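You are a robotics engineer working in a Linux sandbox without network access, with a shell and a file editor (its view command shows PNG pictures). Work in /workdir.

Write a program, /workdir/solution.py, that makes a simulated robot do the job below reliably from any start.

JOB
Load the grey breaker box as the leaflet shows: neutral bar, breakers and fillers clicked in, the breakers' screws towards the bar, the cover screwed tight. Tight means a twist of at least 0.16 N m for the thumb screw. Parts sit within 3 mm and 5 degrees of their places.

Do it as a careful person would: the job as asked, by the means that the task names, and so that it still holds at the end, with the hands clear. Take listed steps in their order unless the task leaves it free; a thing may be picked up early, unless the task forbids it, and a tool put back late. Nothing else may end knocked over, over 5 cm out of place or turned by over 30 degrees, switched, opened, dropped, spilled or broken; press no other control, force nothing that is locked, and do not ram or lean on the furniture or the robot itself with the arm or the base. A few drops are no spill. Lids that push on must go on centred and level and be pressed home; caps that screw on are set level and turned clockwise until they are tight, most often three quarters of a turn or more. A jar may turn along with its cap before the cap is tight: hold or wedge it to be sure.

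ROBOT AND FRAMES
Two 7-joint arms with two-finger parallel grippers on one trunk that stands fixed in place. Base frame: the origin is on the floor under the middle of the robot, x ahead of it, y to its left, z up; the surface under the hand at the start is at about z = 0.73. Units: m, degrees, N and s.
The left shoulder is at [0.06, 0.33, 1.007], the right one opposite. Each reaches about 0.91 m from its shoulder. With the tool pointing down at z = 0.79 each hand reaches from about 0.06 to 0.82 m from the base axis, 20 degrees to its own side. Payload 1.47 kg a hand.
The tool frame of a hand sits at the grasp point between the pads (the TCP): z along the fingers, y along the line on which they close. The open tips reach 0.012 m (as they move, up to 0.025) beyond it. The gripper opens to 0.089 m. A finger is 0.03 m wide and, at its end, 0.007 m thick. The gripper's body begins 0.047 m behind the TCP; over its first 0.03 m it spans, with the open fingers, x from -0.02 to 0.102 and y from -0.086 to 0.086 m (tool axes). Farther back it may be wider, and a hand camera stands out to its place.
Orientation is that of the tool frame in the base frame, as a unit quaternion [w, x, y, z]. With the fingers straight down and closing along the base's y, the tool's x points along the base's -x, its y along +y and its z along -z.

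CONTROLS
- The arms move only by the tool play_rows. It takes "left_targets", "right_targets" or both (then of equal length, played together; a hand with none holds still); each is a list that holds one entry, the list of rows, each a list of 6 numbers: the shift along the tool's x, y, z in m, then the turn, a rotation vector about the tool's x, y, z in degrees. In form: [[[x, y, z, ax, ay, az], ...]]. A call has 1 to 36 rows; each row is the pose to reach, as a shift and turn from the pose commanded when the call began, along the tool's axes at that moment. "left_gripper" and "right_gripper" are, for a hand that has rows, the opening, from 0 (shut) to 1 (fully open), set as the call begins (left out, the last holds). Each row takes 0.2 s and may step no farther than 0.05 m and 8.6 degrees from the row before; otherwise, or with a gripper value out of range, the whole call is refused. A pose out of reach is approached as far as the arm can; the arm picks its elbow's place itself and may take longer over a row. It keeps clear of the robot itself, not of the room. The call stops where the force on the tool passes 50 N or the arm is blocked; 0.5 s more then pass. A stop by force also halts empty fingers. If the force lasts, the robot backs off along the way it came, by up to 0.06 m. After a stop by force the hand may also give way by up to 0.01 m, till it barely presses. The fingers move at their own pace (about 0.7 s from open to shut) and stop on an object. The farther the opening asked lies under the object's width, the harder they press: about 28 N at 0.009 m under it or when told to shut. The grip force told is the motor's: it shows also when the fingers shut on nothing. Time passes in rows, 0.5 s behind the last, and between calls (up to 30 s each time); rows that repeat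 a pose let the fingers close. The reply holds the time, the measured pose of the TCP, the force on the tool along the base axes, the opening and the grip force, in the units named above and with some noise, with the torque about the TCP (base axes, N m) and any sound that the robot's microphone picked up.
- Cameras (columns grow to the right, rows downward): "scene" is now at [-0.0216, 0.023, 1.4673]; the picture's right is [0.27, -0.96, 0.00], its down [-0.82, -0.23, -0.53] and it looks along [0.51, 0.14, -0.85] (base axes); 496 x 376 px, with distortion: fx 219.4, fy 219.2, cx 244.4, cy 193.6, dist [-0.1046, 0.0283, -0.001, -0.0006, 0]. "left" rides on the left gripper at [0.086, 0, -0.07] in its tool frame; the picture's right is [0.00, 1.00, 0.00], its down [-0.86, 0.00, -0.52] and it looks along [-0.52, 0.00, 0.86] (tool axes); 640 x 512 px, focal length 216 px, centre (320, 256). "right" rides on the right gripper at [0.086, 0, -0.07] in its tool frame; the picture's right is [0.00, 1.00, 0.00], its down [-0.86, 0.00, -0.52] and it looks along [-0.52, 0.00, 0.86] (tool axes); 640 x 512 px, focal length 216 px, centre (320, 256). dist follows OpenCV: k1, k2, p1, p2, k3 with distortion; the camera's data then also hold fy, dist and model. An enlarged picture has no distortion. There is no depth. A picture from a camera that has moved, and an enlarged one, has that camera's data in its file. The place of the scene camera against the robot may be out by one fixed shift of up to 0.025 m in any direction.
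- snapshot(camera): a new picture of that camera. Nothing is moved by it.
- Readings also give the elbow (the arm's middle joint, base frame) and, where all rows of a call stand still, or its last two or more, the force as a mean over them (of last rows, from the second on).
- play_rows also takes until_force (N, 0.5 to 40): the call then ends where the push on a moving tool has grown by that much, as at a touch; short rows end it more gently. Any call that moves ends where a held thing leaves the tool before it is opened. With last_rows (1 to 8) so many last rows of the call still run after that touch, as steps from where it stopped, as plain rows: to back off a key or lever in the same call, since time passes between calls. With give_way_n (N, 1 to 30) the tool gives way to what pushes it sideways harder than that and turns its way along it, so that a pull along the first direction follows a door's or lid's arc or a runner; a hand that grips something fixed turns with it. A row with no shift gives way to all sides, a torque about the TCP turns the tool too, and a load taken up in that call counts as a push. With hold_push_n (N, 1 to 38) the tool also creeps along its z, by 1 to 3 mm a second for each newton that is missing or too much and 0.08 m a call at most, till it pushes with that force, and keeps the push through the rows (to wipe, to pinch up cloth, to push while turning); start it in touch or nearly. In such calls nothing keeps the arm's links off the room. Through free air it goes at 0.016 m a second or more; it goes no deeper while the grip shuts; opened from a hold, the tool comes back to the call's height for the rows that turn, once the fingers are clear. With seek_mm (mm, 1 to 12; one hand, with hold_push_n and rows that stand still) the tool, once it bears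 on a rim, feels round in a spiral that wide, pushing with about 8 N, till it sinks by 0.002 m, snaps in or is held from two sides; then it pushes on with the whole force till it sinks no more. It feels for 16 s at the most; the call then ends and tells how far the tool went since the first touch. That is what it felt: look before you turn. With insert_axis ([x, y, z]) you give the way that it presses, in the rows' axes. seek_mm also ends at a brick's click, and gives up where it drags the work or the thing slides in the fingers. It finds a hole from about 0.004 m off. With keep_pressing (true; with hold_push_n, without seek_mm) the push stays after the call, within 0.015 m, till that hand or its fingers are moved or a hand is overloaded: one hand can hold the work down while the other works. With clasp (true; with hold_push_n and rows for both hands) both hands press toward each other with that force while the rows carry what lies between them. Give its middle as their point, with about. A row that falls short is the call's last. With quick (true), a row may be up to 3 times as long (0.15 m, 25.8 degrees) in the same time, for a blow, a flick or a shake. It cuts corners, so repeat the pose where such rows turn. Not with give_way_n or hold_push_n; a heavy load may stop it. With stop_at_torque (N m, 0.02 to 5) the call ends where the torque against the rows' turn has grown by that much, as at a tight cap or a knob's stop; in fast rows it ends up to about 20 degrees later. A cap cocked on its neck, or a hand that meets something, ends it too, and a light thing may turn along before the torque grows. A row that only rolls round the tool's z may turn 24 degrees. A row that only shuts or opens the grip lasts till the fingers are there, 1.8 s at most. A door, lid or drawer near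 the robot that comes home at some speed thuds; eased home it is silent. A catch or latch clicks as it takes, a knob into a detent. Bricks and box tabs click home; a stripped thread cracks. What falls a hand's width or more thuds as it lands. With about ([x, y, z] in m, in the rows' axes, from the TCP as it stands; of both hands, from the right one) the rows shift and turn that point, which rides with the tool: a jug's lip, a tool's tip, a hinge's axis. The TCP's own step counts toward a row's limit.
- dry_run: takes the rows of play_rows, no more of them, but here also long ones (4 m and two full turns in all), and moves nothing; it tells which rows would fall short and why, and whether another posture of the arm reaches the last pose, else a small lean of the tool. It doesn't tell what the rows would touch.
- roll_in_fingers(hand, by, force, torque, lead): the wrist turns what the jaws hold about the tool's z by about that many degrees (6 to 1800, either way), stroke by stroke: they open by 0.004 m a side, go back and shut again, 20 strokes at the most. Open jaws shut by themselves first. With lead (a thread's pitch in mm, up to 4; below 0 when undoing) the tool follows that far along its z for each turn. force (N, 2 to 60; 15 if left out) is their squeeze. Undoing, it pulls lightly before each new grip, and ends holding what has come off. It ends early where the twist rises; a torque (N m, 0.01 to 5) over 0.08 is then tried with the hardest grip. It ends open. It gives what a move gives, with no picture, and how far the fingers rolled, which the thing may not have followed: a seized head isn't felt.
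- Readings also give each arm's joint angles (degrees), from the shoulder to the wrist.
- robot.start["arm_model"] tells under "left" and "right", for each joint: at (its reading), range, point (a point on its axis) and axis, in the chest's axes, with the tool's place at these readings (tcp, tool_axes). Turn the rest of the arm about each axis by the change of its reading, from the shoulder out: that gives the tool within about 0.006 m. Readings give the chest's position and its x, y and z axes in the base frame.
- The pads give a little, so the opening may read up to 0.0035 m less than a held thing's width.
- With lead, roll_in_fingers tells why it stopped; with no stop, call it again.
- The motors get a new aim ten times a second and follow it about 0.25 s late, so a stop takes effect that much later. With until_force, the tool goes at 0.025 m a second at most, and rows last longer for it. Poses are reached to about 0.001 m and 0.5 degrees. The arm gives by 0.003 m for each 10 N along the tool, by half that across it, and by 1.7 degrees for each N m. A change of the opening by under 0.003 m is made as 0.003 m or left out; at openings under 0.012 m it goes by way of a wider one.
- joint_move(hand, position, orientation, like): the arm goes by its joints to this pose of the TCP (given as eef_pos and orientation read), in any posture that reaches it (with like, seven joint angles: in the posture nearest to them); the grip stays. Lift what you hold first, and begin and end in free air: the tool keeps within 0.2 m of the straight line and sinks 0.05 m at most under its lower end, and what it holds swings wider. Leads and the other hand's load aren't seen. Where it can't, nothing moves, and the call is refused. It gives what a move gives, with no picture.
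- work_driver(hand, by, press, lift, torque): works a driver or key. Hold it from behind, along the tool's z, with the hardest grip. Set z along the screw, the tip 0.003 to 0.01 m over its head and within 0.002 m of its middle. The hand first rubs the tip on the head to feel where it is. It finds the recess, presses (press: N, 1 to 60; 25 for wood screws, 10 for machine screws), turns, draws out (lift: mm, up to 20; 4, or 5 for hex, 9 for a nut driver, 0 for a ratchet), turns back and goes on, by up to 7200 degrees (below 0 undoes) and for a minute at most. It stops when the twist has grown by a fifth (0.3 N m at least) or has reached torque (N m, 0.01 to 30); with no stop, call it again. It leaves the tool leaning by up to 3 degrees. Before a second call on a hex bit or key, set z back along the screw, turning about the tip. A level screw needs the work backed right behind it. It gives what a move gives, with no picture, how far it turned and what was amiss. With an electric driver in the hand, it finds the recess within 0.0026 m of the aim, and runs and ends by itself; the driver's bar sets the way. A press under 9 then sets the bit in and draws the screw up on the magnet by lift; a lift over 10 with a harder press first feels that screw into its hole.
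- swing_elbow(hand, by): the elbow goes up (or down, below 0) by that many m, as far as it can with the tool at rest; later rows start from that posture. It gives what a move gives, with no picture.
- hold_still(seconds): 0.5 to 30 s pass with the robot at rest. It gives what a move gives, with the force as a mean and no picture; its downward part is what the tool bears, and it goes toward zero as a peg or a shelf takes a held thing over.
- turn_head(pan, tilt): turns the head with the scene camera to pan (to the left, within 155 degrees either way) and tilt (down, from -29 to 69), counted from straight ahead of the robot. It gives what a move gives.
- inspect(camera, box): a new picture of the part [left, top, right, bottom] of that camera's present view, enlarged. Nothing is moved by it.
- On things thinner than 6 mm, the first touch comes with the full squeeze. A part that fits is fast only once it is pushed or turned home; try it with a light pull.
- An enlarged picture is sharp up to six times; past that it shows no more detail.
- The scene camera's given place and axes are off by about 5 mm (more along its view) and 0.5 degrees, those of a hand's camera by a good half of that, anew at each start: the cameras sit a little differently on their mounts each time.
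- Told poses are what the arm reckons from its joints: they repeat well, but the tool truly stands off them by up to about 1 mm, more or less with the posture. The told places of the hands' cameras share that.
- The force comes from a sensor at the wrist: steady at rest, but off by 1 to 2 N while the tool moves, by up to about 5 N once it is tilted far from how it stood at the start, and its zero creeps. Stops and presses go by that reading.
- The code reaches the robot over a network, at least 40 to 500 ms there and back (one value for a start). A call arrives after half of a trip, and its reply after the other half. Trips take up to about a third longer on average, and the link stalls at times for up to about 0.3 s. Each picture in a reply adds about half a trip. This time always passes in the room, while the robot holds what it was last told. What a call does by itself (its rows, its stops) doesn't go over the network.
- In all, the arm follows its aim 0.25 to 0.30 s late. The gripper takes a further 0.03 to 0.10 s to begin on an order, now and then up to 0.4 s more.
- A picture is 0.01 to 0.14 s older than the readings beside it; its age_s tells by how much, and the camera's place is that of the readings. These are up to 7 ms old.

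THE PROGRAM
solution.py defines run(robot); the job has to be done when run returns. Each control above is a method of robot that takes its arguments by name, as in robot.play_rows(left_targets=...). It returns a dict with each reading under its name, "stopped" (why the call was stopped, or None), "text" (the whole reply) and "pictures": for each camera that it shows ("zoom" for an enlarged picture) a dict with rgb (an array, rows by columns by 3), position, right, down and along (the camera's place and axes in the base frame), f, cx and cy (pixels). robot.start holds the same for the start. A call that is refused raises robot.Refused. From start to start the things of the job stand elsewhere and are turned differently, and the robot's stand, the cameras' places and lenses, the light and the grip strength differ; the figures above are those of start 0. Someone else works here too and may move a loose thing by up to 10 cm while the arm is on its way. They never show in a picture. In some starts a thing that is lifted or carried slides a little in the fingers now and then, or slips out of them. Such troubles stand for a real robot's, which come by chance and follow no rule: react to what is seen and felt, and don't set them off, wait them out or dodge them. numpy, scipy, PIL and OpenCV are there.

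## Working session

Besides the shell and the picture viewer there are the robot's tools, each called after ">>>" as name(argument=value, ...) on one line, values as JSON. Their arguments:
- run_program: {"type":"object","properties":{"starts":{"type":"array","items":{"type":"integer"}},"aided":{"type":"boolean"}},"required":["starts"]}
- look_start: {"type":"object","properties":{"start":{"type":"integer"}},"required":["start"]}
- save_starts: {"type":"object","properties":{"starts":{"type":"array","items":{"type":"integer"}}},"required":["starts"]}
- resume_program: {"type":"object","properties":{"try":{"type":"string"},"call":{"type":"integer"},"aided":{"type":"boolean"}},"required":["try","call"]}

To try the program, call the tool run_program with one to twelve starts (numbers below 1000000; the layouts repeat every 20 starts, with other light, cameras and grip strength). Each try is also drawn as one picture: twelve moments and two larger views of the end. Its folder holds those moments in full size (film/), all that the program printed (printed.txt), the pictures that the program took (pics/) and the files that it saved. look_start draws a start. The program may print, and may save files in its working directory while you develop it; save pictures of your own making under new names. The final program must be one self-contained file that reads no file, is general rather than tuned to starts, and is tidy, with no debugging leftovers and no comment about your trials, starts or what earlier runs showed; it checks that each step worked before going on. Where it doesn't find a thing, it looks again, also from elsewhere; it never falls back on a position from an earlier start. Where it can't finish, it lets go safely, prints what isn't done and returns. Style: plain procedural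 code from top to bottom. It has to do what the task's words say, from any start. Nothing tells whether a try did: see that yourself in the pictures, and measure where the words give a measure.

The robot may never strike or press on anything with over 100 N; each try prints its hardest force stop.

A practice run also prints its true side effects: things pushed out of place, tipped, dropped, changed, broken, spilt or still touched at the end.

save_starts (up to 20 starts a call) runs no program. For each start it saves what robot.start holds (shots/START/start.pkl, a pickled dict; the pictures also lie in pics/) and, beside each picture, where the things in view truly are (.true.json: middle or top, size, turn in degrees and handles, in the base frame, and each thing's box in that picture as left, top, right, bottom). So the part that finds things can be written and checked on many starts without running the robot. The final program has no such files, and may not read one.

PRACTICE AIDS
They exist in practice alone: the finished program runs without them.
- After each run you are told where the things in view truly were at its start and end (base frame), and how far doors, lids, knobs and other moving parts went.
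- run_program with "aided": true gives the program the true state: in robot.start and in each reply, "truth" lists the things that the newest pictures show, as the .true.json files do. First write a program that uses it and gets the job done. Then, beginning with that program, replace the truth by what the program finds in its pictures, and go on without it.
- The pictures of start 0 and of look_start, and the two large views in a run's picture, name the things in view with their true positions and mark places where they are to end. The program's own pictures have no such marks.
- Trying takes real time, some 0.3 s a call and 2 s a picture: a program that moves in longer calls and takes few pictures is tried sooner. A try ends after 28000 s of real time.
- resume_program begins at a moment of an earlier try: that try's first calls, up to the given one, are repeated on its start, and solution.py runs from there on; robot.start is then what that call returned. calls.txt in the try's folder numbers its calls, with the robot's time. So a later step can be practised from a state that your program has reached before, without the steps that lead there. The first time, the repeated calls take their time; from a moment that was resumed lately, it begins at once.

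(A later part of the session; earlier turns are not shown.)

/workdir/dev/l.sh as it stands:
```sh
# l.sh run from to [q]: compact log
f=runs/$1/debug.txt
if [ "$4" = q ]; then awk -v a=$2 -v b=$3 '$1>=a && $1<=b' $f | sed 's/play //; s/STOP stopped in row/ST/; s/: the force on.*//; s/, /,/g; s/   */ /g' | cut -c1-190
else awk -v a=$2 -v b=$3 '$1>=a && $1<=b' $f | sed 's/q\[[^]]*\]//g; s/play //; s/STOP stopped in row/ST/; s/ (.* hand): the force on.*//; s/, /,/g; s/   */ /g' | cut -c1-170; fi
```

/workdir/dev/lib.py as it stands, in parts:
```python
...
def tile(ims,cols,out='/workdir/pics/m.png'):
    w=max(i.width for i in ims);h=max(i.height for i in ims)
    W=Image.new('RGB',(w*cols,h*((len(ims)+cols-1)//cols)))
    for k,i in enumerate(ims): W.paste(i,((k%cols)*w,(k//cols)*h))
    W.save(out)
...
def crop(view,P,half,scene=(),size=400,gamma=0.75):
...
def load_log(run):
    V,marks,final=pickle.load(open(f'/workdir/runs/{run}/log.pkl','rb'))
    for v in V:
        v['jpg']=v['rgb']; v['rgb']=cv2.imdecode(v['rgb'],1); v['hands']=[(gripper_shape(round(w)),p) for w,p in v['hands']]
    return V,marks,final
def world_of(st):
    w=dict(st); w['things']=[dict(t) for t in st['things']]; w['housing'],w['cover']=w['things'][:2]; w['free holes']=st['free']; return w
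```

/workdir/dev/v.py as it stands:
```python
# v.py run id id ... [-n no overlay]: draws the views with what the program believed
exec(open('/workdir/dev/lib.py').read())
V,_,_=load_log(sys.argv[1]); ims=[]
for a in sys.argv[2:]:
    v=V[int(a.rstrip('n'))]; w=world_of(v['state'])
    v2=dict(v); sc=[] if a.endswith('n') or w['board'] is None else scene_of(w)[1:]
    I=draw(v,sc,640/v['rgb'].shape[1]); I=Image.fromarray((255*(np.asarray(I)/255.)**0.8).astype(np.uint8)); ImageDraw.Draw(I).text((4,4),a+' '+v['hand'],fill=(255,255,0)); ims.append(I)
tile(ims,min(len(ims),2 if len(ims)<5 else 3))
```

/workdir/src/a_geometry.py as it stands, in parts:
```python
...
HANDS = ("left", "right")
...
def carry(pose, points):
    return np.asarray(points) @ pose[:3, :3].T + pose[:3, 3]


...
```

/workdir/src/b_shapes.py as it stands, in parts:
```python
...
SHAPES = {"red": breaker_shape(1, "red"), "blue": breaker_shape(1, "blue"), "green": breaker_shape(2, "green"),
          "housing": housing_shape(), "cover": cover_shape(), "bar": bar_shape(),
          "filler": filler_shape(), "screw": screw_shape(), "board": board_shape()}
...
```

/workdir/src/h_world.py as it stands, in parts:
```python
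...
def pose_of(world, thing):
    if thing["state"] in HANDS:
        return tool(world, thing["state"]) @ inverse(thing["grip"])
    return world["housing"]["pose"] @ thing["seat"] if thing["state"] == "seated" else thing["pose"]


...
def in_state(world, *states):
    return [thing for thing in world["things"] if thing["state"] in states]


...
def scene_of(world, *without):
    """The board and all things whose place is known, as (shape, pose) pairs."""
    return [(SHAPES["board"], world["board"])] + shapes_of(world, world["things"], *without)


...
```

```bash
cd /workdir && c(){ sed 's/q\[[^]]*\]//g; s/play //; s/STOP stopped in row/ST/; s/ (.* hand): the force on.*//; s/, /,/g; s/   */ /g' | cut -c1-100; }; for s in 50 51 52 59; do echo == $s; awk '/LOWER_INTO screw/{n++} n==1' runs/021_start$s/debug.txt | grep -v "plan\|TAKE\|HOLD" | awk '/ST/{k++} k==2 && !d {print; d=1} {a[NR]=$0} END{for(i=NR-8;i<=NR;i++) print a[i]}' | grep -v "grip \|fit screw" | c; done; tail -7 runs/022_start56/debug.txt | c; grep -h "roll" runs/021_start*/debug.txt | sed 's/q\[[^]]*\]//g' | awk '{s+=$12} /twist/ && $12>20 {printf "%d ", s; s=0} /twist|nothing/ {s=0}'
```

```text
== 50
 732.4 #427 r [488.3,-131.1,843.3] F[1.3,0.4,-2.6] w22.8 ST 8
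 747.0 #437 l [489.0,-130.7,946.8] F[-0.2,-0.5,0.3] w34.7 
 752.4 #438 l [488.0,-130.1,842.4] F[-0.2,-0.3,0.2] w34.7 
 753.9 #439 l [487.6,-130.4,842.5] F[-1.5,-1.0,0.7] w22.8 
 756.4 #440 l [487.3,-130.8,842.4] F[-1.5,-3.1,0.5] w22.3 
 758.5 #441 l [488.2,-130.4,850.7] F[-0.3,-0.4,0.1] w22.3 
 760.2 #442 l [487.7,-130.3,927.9] F[-0.1,-0.3,0.3] w22.3 
 763.3 #444 l [626.7,165.5,927.0] F[-0.2,-0.6,0.1] w22.3 
 763.3 fit housing [72,73] 0.80 [-0.1,0.7,-0.3,-0.1,-0.0,0.0] 
== 51
 742.6 #429 r [458.7,132.0,842.7] F[-0.8,1.5,-2.1] w22.9 ST 8
 761.5 #440 l [458.8,133.9,842.4] F[0.0,0.4,0.0] w34.8 
 762.9 #441 l [457.9,132.7,842.6] F[-0.1,0.4,-0.1] w34.8 
 764.3 #442 l [457.7,132.6,842.6] F[-0.9,0.2,0.1] w22.9 
 766.8 #443 l [458.2,131.8,842.5] F[-0.3,0.3,-0.2] w22.4 
 768.8 #444 l [458.5,132.3,850.5] F[-0.1,0.6,-0.3] w22.4 
 770.4 #445 l [458.2,132.3,927.1] F[-0.4,0.5,-0.3] w22.4 
 773.1 #447 l [602.4,131.3,927.7] F[-0.2,0.4,-0.5] w22.4 
 773.1 fit housing [72,73] 0.81 [0.2,0.6,-0.4,-0.1,0.1,0.1] 
== 52
 772.3 #454 r [541.0,128.1,842.8] F[-0.1,-0.5,0.2] w22.8 ST 8
 785.7 #464 l [540.9,128.8,947.9] F[0.2,-0.9,-0.2] w34.8 
 791.1 #465 l [541.4,128.8,842.2] F[0.3,-0.8,-0.5] w34.8 
 792.7 #466 l [541.5,128.3,842.5] F[0.6,-2.6,-0.3] w22.8 
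 795.3 #467 l [541.9,128.6,842.5] F[-0.6,-1.3,-0.2] w22.8 
 797.3 #468 l [541.7,128.6,850.2] F[0.3,-0.8,-0.3] w22.8 
 798.9 #469 l [541.4,128.9,926.7] F[0.1,-0.6,-0.3] w22.8 
 803.1 #471 l [684.6,135.4,928.1] F[0.2,-0.7,-0.3] w22.8 
 803.1 fit housing [74,75] 0.72 [1.0,0.5,-0.2,-0.1,0.0,0.0] 
== 59
 787.8 #492 r [537.6,57.6,843.0] F[0.2,0.4,-0.1] w22.7 ST 9
 801.3 #502 l [537.3,59.3,947.7] F[0.3,-0.3,0.3] w34.8 
 806.7 #503 l [537.7,59.0,841.8] F[-0.1,-0.4,0.3] w34.8 
 808.1 #504 l [537.2,57.9,841.9] F[-1.6,-2.1,0.5] w22.7 
 810.5 #505 l [537.7,58.2,842.0] F[-0.5,-2.9,0.1] w22.0 
 812.5 #506 l [538.5,58.5,850.0] F[0.1,-0.2,0.1] w22.0 
 814.1 #507 l [538.0,58.8,927.3] F[-0.2,-0.3,0.0] w22.0 
 818.5 #509 l [680.5,47.1,927.8] F[0.1,-0.4,0.0] w22.0 
 818.5 fit housing [85,86] 0.76 [0.9,0.7,0.0,0.0,-0.0,0.2] 
 824.1 #466 r [526.2,79.1,853.3] F[0.4,0.0,-0.1] w22.5 
 826.5 #467 r [525.2,80.1,843.7] F[0.4,0.8,0.4] w22.5 ST 9
 828.4 #468 r [525.1,80.1,843.6] F[0.5,1.0,0.8] w22.5 ST 6
 830.2 #469 r [525.1,80.0,843.6] F[0.6,1.1,0.9] w22.5 ST 6
 832.3 #470 r [525.0,80.3,843.7] F[-1.1,2.1,0.4] w22.1 
 833.9 #471 r [524.4,80.8,844.6] F[-1.0,1.2,1.9] w22.5 ST 5
 835.2 #472 r [524.3,80.8,844.6] F[-3.6,0.8,4.4] w22.5 
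1977 1998 1966 1983 1972 1992 1974 1983 2001 1984 1990 1990 21 1972 1998 1971 1982 1975 2016 1986 1972 1987 1951 1979 
```

```bash
cd /workdir && cat > /tmp/a.py <<'E'
exec(open('/workdir/dev/lib.py').read())
ims=[]
for r,i in (('021_start59',94),('021_start55',115),('021_start52',87),('021_start52',71),('021_start56',75),('021_start57',91)):
    V,_,_=load_log(r); v=V[i]; w=world_of(v['state']); t=in_state(w,*HANDS)[0]; P=pose_of(w,t)
    ims.append(crop(v,carry(P,SHAPES['screw']['middle']),0.03,[(SHAPES['screw'],P)]+scene_of(w,t)[:0],400,0.55))
tile(ims,3)
E
python /tmp/a.py; sh dev/l.sh 021_start59 1178 1198 | cut -c1-100
```

```text
1179.0 #562 r [560.1,-345.9,893.5] F[0.0,0.0,0.0] w34.5 
1179.0 fit screw [92] 0.86 [-0.2,0.2,0.0,-0.0,-0.0,0.0] 
1180.0 #565 r [561.1,-344.7,893.5] F[-0.3,0.0,0.3] w34.5 
1185.4 #566 r [560.4,-345.2,788.3] F[0.1,0.1,0.1] w34.5 
1186.8 #567 r [560.5,-345.2,788.4] F[0.7,0.0,0.5] w22.4 
1189.2 #568 r [560.5,-345.5,788.5] F[0.2,0.5,0.0] w22.4 
1191.2 #569 r [560.4,-345.8,796.5] F[0.2,0.3,0.4] w22.4 
1192.8 #570 r [560.4,-345.7,873.3] F[0.2,-0.1,0.2] w22.4 
1192.8 plan screw right 0.1 [('r',60)] 
1197.6 #572 r [659.0,-244.1,928.2] F[-0.1,-0.1,0.1] w22.4 
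1197.6 grip [94] 0.00
1197.6 GRIP CHANGED [-3.2,2.1,-0.5,8.2,12.2,0.1]
1197.6 fit housing [93,94] 0.66 [0.2,0.3,0.6,0.2,-0.1,0.0] 
1197.6 plan screw right 0.4 [('r',60)] 
1197.6 LOWER_INTO screw [653.5,-240.2,888.6] [-7.6,-12.4,177.0]
```

View /workdir/pics/m.png

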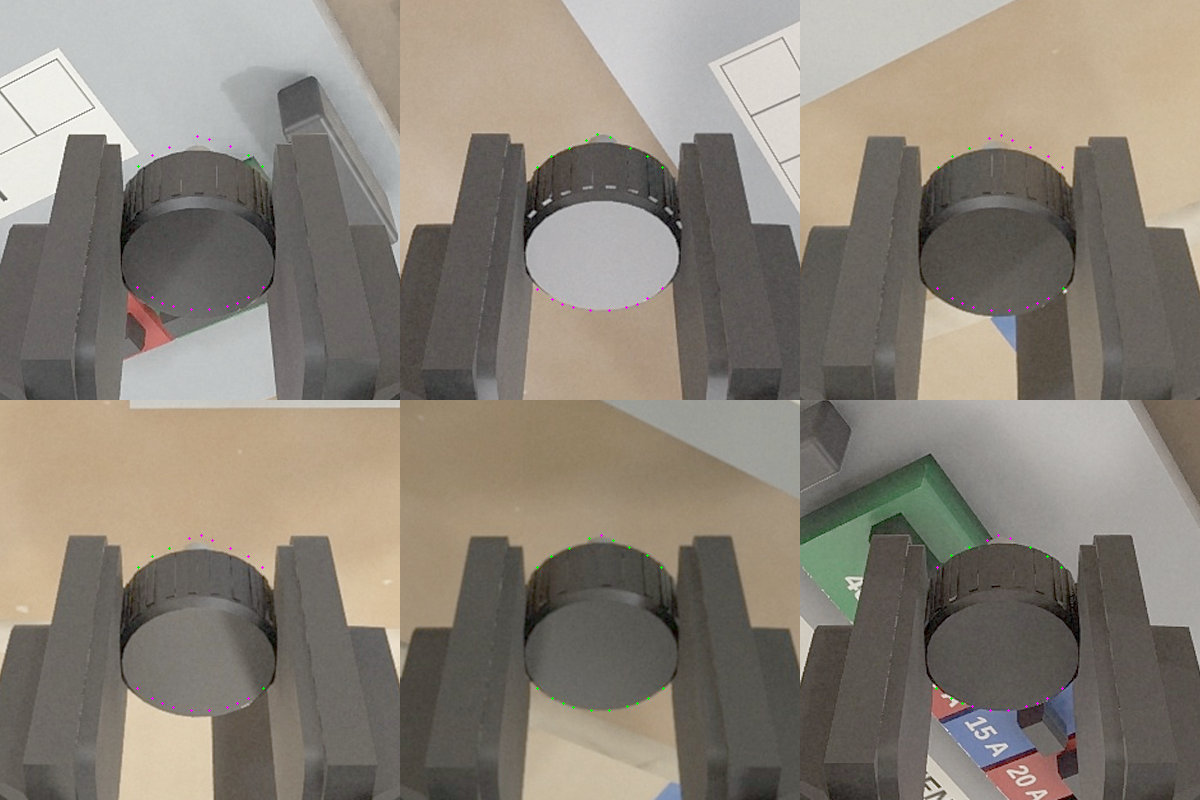

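```bash
cd /workdir && python dev/v.py 021_start54 74 && cp pics/m.png /tmp/1.png && python dev/v.py 021_start55 44 && cp pics/m.png /tmp/2.png && python dev/v.py 021_start59 95 && cp pics/m.png /tmp/3.png && python dev/v.py 021_start58 19 && python -c "
from PIL import Image
W=Image.new('RGB',(1280,1024))
for k,p in enumerate(['/tmp/1.png','/tmp/2.png','/tmp/3.png','pics/m.png']): W.paste(Image.open(p),(k%2*640,k//2*512))
W.save('pics/m.png')"; grep -v "#" runs/021_start58/debug.txt | head -24 | cut -c1-120
```

```text
   0.0 SURVEY
  40.8 PULL_HOUSING
  40.8 CLICK_IN bar
  40.8    plan bar loose inf [] 
  40.8 HOLD_OVER bar [401.8, 317.1, 755.6] [130.7, -0.3, -156.2]
  40.8 STUDY_BAR bar [401.8, 317.1, 755.6] [130.7, -0.3, -156.2]
  93.7     fit bar [18, 19] 0.49 [-0.3, -0.2, 0.0, -0.0, -0.0, -0.3] 
  93.7     way bar [0.0, 0.0] 
  93.7     way bar [0.0, 0.0] FLIPPED
  93.7    plan bar loose inf [] 
  93.7 MAKE_WAY bar [396.7, 328.0, 745.2] [-49.3, -0.3, -156.5] True 1
  93.7    plan bar loose inf [] 1
  93.7    plan bar loose inf [] 1
  93.7 SET_DOWN bar [396.7, 328.0, 745.2] [-49.3, -0.3, -156.5] 1
  93.7    plan bar loose inf [] 
  93.7 MAKE_WAY bar [396.7, 328.0, 745.2] [-49.3, -0.3, -156.5] False 2
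  93.7    plan bar loose inf [] 1
  93.7    plan bar loose inf [] 1
  93.7 SET_DOWN bar [396.7, 328.0, 745.2] [-49.3, -0.3, -156.5] 2
  93.7    plan bar loose inf [] 
  93.7 !!!! no way is found to bring the bar to its place
  93.7 CLICK_IN bar
  93.7    plan bar loose inf [] 
  93.7 HOLD_OVER bar [396.7, 328.0, 745.2] [-49.3, -0.3, -156.5]
```

View /workdir/pics/m.png

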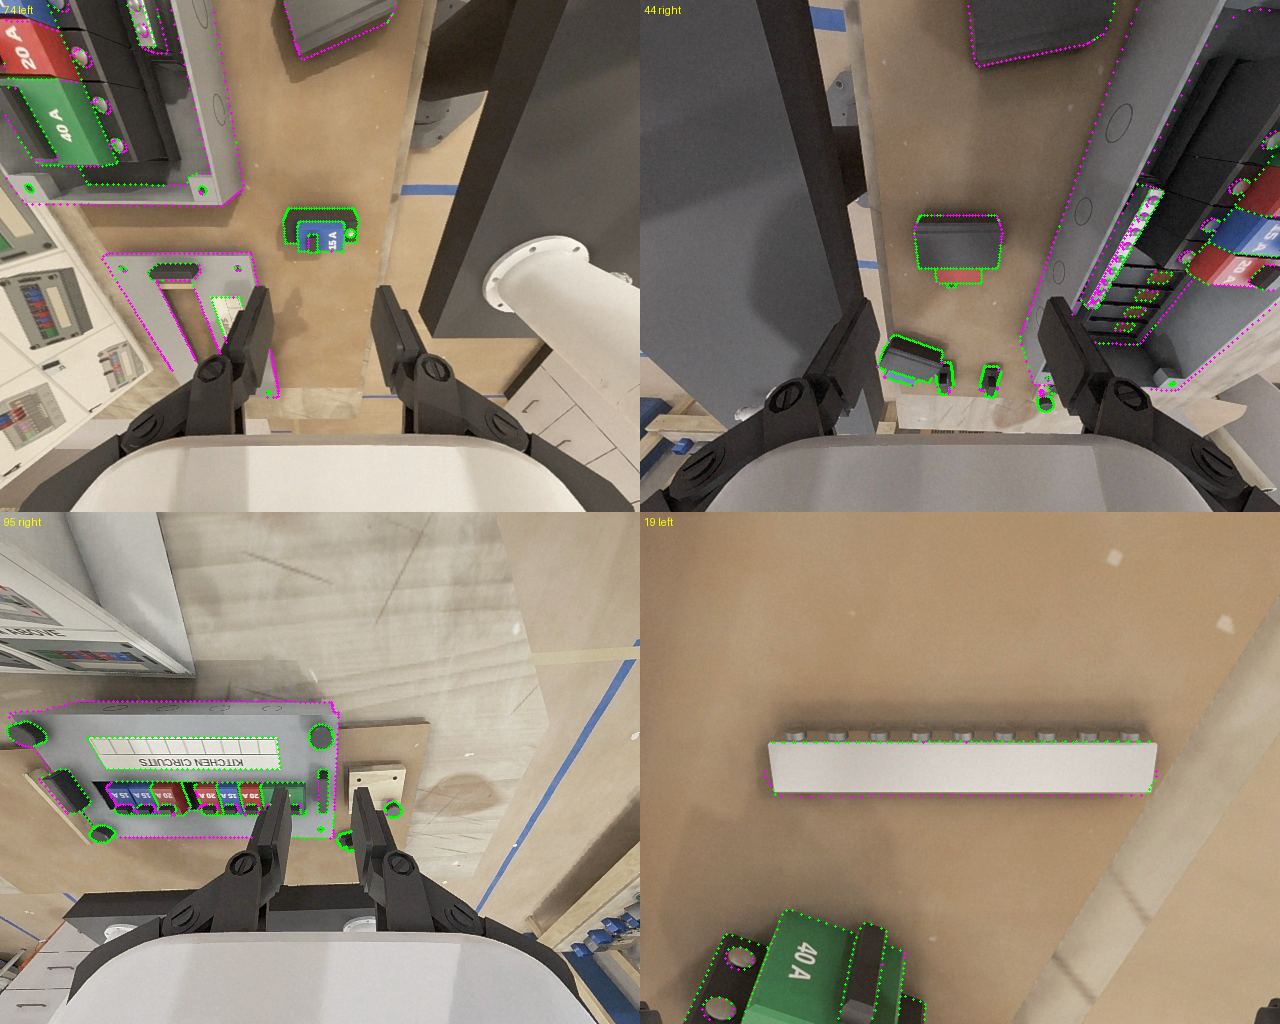

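```bash
cd /workdir; wc -l src/*.py; cat src/l_job.py src/z_run.py
```

```text
   89 src/a_geometry.py
  190 src/b_shapes.py
  205 src/c_contours.py
   37 src/d_clearance.py
   86 src/e_motion.py
   50 src/f_looking.py
  252 src/g_finding.py
   46 src/h_world.py
  216 src/i_grasps.py
  242 src/j_travel.py
  158 src/k_handling.py
  314 src/l_job.py
   49 src/z_run.py
 1934 total


# ---------------------------------------------------------------- the steps of the job

LAYOUT = [("green", 0.5), ("red", 2), ("blue", 3), ("red", 4), ("red", 6), ("blue", 7), ("blue", 8)]
FILLER_SLOTS = (5, 9)
COVER_SEAT = shift(z=0.056)
NEAR_BY = [(0, 0), (1.3, 0), (-1.3, 0), (0, 1.3), (0, -1.3), (1.3, 1.3), (1.3, -1.3), (-1.3, 1.3), (-1.3, -1.3),
           (2.6, 0), (-2.6, 0), (0, 2.6), (0, -2.6)]
PRESS_POINTS = {"bar": (0, 0, 18), "filler": (0, 0, 27), **dict.fromkeys(BREAKERS, (0, -13, 63.2))}


def slot_seat(slot, height=SLOT_Z):
    return placed(np.eye(4), (slot - 4.5) * PITCH, SLOT_Y - 0.4, height)


def both_ways(seat):
    return [seat, seat @ turn("z", 180)]


def hole_seats(hole):
    """A screw that stands in this hole of the cover, on its thread."""
    return [placed(COVER_SEAT, *hole, COVER_TOP - 3.8) @ turn("z", yaw) for yaw in range(0, 360, 30)]


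def handiest(world, kind, goals):
    """The thing of this kind to work on next: one that is in a hand, or the one that is easiest to get."""
    for thing in in_state(world, *HANDS):
        if thing["kind"] == kind:
            return thing
        set_down(world, thing, aside_goals(world, thing))
    things = [thing for thing in in_state(world, "loose") if thing["kind"] == kind]
    if not things:
        world["searched"] = False
        raise Mishap(f"no {kind} is to be seen")
    return min(things, key=lambda thing: plan(world, thing, goals, True)[0])


def hold_over(world, thing, seats):
    """Brings a thing over one of its seats and looks at both. Gives the seat."""
    for _ in range(4):
        goal = fetch(world, thing, [world["housing"]["pose"] @ seat for seat in seats], True)
        hand, seat = thing["state"], inverse(world["housing"]["pose"]) @ goal
        travel(world, hand, shift(z=0.085) @ goal @ thing["grip"], [goal @ thing["grip"]])
        views = [look(world, hand), close_up(world, hand, thing, 0.03)]
        check_grip(world, thing, views[1:])
        check_place(world, world["housing"], views)
        if len(plan(world, thing, [world["housing"]["pose"] @ seat], True)[1]) == 1:
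            return seat
    raise Mishap(f"the {thing['kind']} cannot be held over its seat")


def lower_into(world, thing, seat):
    """Lowers a held thing into its seat, feeling round for it. Gives the force on the tool in free air.

    A breaker comes down a little aside from its neighbour. A screw first feels the cover beside its hole.
    """
    hand, goal, screw = thing["state"], world["housing"]["pose"] @ seat, thing["kind"] == "screw"
    aside = 1.4 if thing["kind"] in BREAKERS else 0.0

    def feel(x, y):
        go_straight(world, hand, placed(goal, x, y, 12) @ thing["grip"])
        height = lower_to_touch(world, hand, placed(goal, x, y) @ thing["grip"])
        ease_off(world, hand, idle)
        return height

    go_straight(world, hand, placed(goal, aside, 0, 80) @ thing["grip"])
    idle = force_on(world, hand)
    if not move(world, {hand: placed(goal, aside, 0, 13) @ thing["grip"]}, until_force=6)["stopped"]:
        highest = min(feel(8, 0) - 0.0016, 0.005) if screw else 0.003
        if screw and not comes_free(world, hand):
            return idle
        for x, y in NEAR_BY[:10] if aside else NEAR_BY:
            if feel(x + aside / 4, y) < highest or screw and not comes_free(world, hand):
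                return idle
    check_hold(world, hand)
    go_straight(world, hand, shift(z=0.085) @ goal @ thing["grip"])
    raise Mishap(f"the {thing['kind']} does not go into its seat")


def clipped_things(world):
    return [thing for thing in in_state(world, "seated") if thing["kind"] in PRESS_POINTS]


def all_clicked(world):
    """Whether a snap has been heard for each seated thing, and one more for each that popped out again."""
    return world["snaps"] - world["pops"] >= len(clipped_things(world))


def press(world, hand, idle, most):
    """Pushes down, harder and harder, until all has clicked or the force is most; then eases off."""
    for _ in range(12):
        if all_clicked(world) or (force_on(world, hand) - idle)[2] > most:
            break
        push_step(world, hand, idle, 0.0025)
    ease_off(world, hand, idle)


def press_home(world, thing):
    """Presses a thing that sits in its seat with the shut fingertips."""
    point = placed(pose_of(world, thing), *PRESS_POINTS[thing["kind"]])
    goals = [pose @ DOWN @ shift(z=-tip_depth(0.0)) for pose in both_ways(point)]
    hand, goal = min(itertools.product(HANDS, goals),
                     key=lambda pair: strain(world, *pair) + 5 * apart(tool(world, pair[0]), pair[1])[0])
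    park(world, OTHER[hand])
    set_fingers(world, {hand: 0.0})
    travel(world, hand, shift(z=0.035) @ goal, [goal])
    idle = force_on(world, hand)
    move(world, {hand: shift(z=0.008) @ goal}, until_force=6)
    if lower_to_touch(world, hand, goal) < 0.004:
        press(world, hand, idle, 38)
    go_straight(world, hand, shift(z=0.07) @ goal)


def press_all_home(world, near):
    """Presses the seated things, those near this one first, until all have clicked."""
    distances = [np.linalg.norm(middle_of(world, thing) - middle_of(world, near)) for thing in clipped_things(world)]
    for index in np.argsort(distances):
        if not all_clicked(world):
            press_home(world, clipped_things(world)[index])


def click_in(world, kind, seats):
    thing = handiest(world, kind, [world["housing"]["pose"] @ seat for seat in seats])
    seat = hold_over(world, thing, seats)
    hand = thing["state"]
    idle = lower_into(world, thing, seat)
    thing.update(state="seated", seat=seat)
    press(world, hand, idle, 27)
    let_go(world, hand)
    press_all_home(world, thing)
    if not all_clicked(world):
        thing.update(pose=pose_of(world, thing), state="loose")
        raise Mishap(f"the {kind} does not click in")


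def pull_housing(world):
    """Draws the housing nearer if some of its seats are out of reach."""
    housing = world["housing"]
    seats = [placed(np.eye(4), *hole, 190) for hole in HOLES] + [placed(np.eye(4), 0, HOLDER_Y, 165)]
    for pull in np.arange(0.0, 0.2, 0.01):
        goal = shift(*-pull * world["board"][:3, 1]) @ housing["pose"]
        stretch = np.array([wrist_state(hand, goal @ seats @ DOWN)[0] for hand in HANDS])
        if stretch.min(0).max() < (0.62 if pull else 0.638):
            break
    if not pull:
        return
    lane = [(SHAPES["housing"], shift(*-back * world["board"][:3, 1]) @ housing["pose"])
            for back in (pull / 2, pull, pull + 0.015)]
    for thing in small_loose(world):
        if thing["kind"] != "screw" and clearance(SHAPES[thing["kind"]], thing["pose"], lane[:2])[0] < 0.006:
            set_down(world, thing, aside_goals(world, thing, lane))
    steps = plan(world, housing, [goal], False)[1]
    if not steps or not take(world, steps[0][0], housing, steps[0][1]):
        raise Mishap("the housing cannot be gripped")
    hand = housing["state"]
    move(world, {hand: shift(*-pull * world["board"][:3, 1]) @ tool(world, hand)}, step=0.008)
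    let_go(world, hand, 0.12)
    check_place(world, world["housing"], [look(world, hand)])


def handle_grips(world, poses):
    """For each hand the best grip on a handle of the cover that suits all these poses of it, or None."""
    table, widths, costs, _ = grasps("handles")
    fixed, loose, grips = fixtures(world, world["cover"]), shapes_of(world, small_loose(world)), {}
    for hand in HANDS:
        total = costs + sum(np.where(SIDE[hand] * (pose @ table - pose)[:, 1, 3] > 0.1,
                                     working_costs(world, hand, pose @ table, widths, fixed, loose), np.inf)
                            for pose in poses)
        if np.isinf(total.min()):
            return None
        grips[hand] = table[total.argmin()]
    return grips


def carry_cover(world, grips, goal, step=0.025, **options):
    """Moves the cover with both hands in step."""
    starts = {hand: tool(world, hand) @ inverse(grip) for hand, grip in grips.items()}
    distance, angle = apart(starts["left"], goal)
    count = int(max(distance / step, angle / 2)) + 1
    ways = {hand: [nudged(start, share * step_between(start, goal, np.zeros(3)), start[:3, 3]) @ grips[hand]
                   for share in np.arange(1, count + 1) / count] for hand, start in starts.items()}
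    stopped = follow(world, ways, rest=3, **options)["stopped"]
    if min(reading(world, hand, "grip_width") for hand in HANDS) < 0.044:
        raise Mishap("the cover has slipped out of a hand")
    return stopped


def cover_height(world, grips, goal):
    return max((tool(world, hand) - goal @ grip)[2, 3] for hand, grip in grips.items())


def put_cover_on(world):
    cover, housing = world["cover"], world["housing"]
    if cover["state"] != "loose" or not handle_grips(world, [cover["pose"], housing["pose"] @ COVER_SEAT]):
        places = free_places(world, cover, [turn("z", heading(housing["pose"]) + yaw) for yaw in (0, -8, 8)], count=8)
        set_down(world, cover, [pose for pose in places if handle_grips(world, [pose, housing["pose"] @ COVER_SEAT])])
    grips = handle_grips(world, [cover["pose"], housing["pose"] @ COVER_SEAT])
    if not grips:
        raise Mishap("the cover's handles are out of reach")
    planned = cover["pose"]
    set_fingers(world, dict.fromkeys(HANDS, 0.066))
    park(world, "right")
    for hand in HANDS:
        travel(world, hand, backed_off(planned @ grips[hand]), [planned @ grips[hand]])
    check_place(world, cover, [look(world, hand) for hand in HANDS])
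    if not same_place(cover, planned, cover["pose"]):
        raise Mishap("the cover lies otherwise than it did")
    stopped = move(world, {hand: cover["pose"] @ grip for hand, grip in grips.items()}, until_force=6)["stopped"]
    set_fingers(world, dict.fromkeys(HANDS, 0.066 if stopped else 0.0))
    try:
        if any(abs(reading(world, hand, "grip_width") - 0.049) > 0.003 for hand in HANDS):
            raise Mishap("the hands missed the cover's handles")
        cover.update(state="left", grip=grips["left"], width=0.05, seats=False)
        carry_cover(world, grips, levelled(cover["pose"], BOARD_Z + 0.1))
        carry_cover(world, grips, shift(z=0.044) @ housing["pose"] @ COVER_SEAT)
        views = [look(world, hand) for hand in HANDS]
        check_place(world, world["housing"], views)
        pose, match = fit(SHAPES["cover"], pose_of(world, cover), views, scene_of(world, cover),
                          stiffness((5, 5, 3), (3, 2, 2), housing["pose"][:3, :3]))
        if match > 0.4:
            grips = {hand: inverse(pose) @ tool(world, hand) for hand in HANDS}
        goal = housing["pose"] @ COVER_SEAT
        for x, y in NEAR_BY:
            carry_cover(world, grips, placed(goal, x, y, 26))
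            carry_cover(world, grips, placed(goal, x, y, -5), 0.002, until_force=6)
            if cover_height(world, grips, goal) < 0.0022:
                cover.update(state="seated", seat=COVER_SEAT)
                break
        else:
            carry_cover(world, grips, shift(z=0.044) @ goal)
            carry_cover(world, grips, levelled(planned, BOARD_Z + 0.1))
            carry_cover(world, grips, shift(z=-0.003) @ planned, 0.004, until_force=6)
            raise Mishap("the cover does not go on")
    finally:
        if cover["state"] != "seated":
            cover["state"] = "lost"
        set_fingers(world, dict.fromkeys(HANDS, 0.066))
        move(world, {hand: backed_off(tool(world, hand)) for hand in HANDS})


def hole_stretch(world, hand, hole):
    return wrist_state(hand, placed(world["housing"]["pose"], *hole, 190) @ DOWN)[0]


def screw_standing(world, hole):
    """The loose screw that stands in this hole, if any."""
    place = (world["housing"]["pose"] @ hole_seats(hole)[0])[:3, 3]
    return next((thing for thing in in_state(world, "loose") if thing["kind"] == "screw"
                 and np.linalg.norm(thing["pose"][:3, 3] - place) < 0.008), None)


def hole_goals(world, hole):
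    return [world["housing"]["pose"] @ seat for seat in hole_seats(hole)]


def bring_screw(world, hole):
    """Gets a screw to stand in the hole, held from above. A free hole serves to pass it to the other hand."""
    thing = screw_standing(world, hole)
    if thing:
        steps = plan(world, thing, hole_goals(world, hole), True)[1]
        if len(steps) != 1 or not take(world, steps[0][0], thing, steps[0][1]):
            raise Mishap("the screw in the hole cannot be gripped")
        return thing
    thing = handiest(world, "screw", hole_goals(world, hole))
    free = [other for other in world["free holes"] if other != hole and not screw_standing(world, other)]
    if free and not plan(world, thing, hole_goals(world, hole), True)[1]:
        relay = min(free, key=lambda other: max(hole_stretch(world, hand, other) for hand in HANDS))
        thing = handiest(world, "screw", hole_goals(world, relay))
        seat = hold_over(world, thing, hole_seats(relay))
        lower_into(world, thing, seat)
        let_go(world, thing["state"])
        thing["pose"] = world["housing"]["pose"] @ seat
    lower_into(world, thing, hold_over(world, thing, hole_seats(hole)))
    return thing


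def screw_in(world, hole):
    """Sets a screw in the hole and turns it until it is tight, and stays so at a second try."""
    thing = bring_screw(world, hole)
    hand, seat = thing["state"], hole_seats(hole)[0]
    thing.update(state="loose", pose=world["housing"]["pose"] @ seat)
    begun, tight = tool(world, hand), 0
    for _ in range(5):
        move(world, {hand: frame(begun[:3, :3], (*begun[:2, 3], tool(world, hand)[2, 3]))})
        stopped = act(world, "roll_in_fingers", hand=hand, by=1100, lead=1.0, torque=0.25)["stopped"] or ""
        tight = tight + 1 if "twist" in stopped else 0
        if tight == 2 or "nothing" in stopped or begun[2, 3] - tool(world, hand)[2, 3] > 0.008:
            break
    set_fingers(world, {hand: opened(thing["width"])})
    go_straight(world, hand, shift(z=0.085) @ tool(world, hand))
    if tight < 2:
        raise Mishap("the screw does not draw tight")
    thing.update(state="seated", seat=placed(seat, z=-5.6))
    world["free holes"].remove(hole)


def carry_out(world, step, *arguments):
    """Does a step, trying again after a mishap, with a fresh search if a thing has gone missing."""
    for attempt in range(8):
        missing = len(in_state(world, "lost"))
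        try:
            if missing and not world["searched"]:
                search(world)
                missing = len(in_state(world, "lost"))
            if world["housing"]["state"] == "lost" or world["cover"]["state"] == "lost":
                world["searched"] = False
                raise Mishap("the housing or the cover is not to be seen")
            return step(world, *arguments)
        except (Mishap, world["robot"].Refused) as mishap:
            if attempt == 7:
                raise
            print(f"Trying again: {mishap}")
            world["searched"] &= len(in_state(world, "lost")) <= missing


def new_world(robot):
    housing, cover = new_thing("housing"), new_thing("cover")
    kit = ["bar"] + [kind for kind, _ in LAYOUT] + ["screw"] * len(HOLES) + ["filler"] * len(FILLER_SLOTS)
    return {"robot": robot, "readings": dict(robot.start), "snaps": 0, "pops": 0, "searched": False, "board": None,
            "mounts": {hand: np.eye(4) for hand in HANDS}, "barred": {hand: [] for hand in HANDS},
            "focus": {hand: robot.start["pictures"][hand]["f"] for hand in HANDS}, "free holes": list(HOLES),
            "housing": housing, "cover": cover, "things": [housing, cover] + [new_thing(kind) for kind in kit]}


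def steps_of(world):
    """The steps of the leaflet in their order: name, function and arguments."""
    steps = [("housing within reach", pull_housing),
             ("neutral bar", click_in, "bar", both_ways(placed(np.eye(4), 0, HOLDER_Y, HOLDER_Z)))]
    steps += [(f"{kind} breaker in slot {int(slot) + 1}", click_in, kind, [slot_seat(slot)]) for kind, slot in LAYOUT]
    steps += [("cover", put_cover_on)]
    holes = sorted(HOLES, key=lambda hole: -hole_stretch(world, "right", hole))
    steps += [(f"thumb screw {number + 1}", screw_in, hole) for number, hole in enumerate(holes)]
    return steps + [(f"filler in slot {slot + 1}", click_in, "filler", both_ways(slot_seat(slot, 58.0)))
                    for slot in FILLER_SLOTS]


def clear_hands(world):
    """Sets down whatever is still held, if need be where it is, and takes the hands away."""
    for hand in HANDS:
        with contextlib.suppress(Mishap, world["robot"].Refused):
            for thing in in_state(world, hand):
                set_down(world, thing, aside_goals(world, thing))
        with contextlib.suppress(Mishap, world["robot"].Refused):
            if in_state(world, hand):
                move(world, {hand: shift(z=BOARD_Z - tool(world, hand)[2, 3]) @ tool(world, hand)}, until_force=4)
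                let_go(world, hand)
            if world["board"] is not None:
                park(world, hand)


def run(robot):
    world = new_world(robot)
    steps = [("the whole box",)]
    try:
        survey(world)
        steps = steps_of(world)
        while steps:
            carry_out(world, *steps[0][1:])
            steps.pop(0)
    except (Mishap, robot.Refused) as mishap:
        print(f"Stopped: {mishap}. Not done: {', '.join(step[0] for step in steps)}.")
    clear_hands(world)
```

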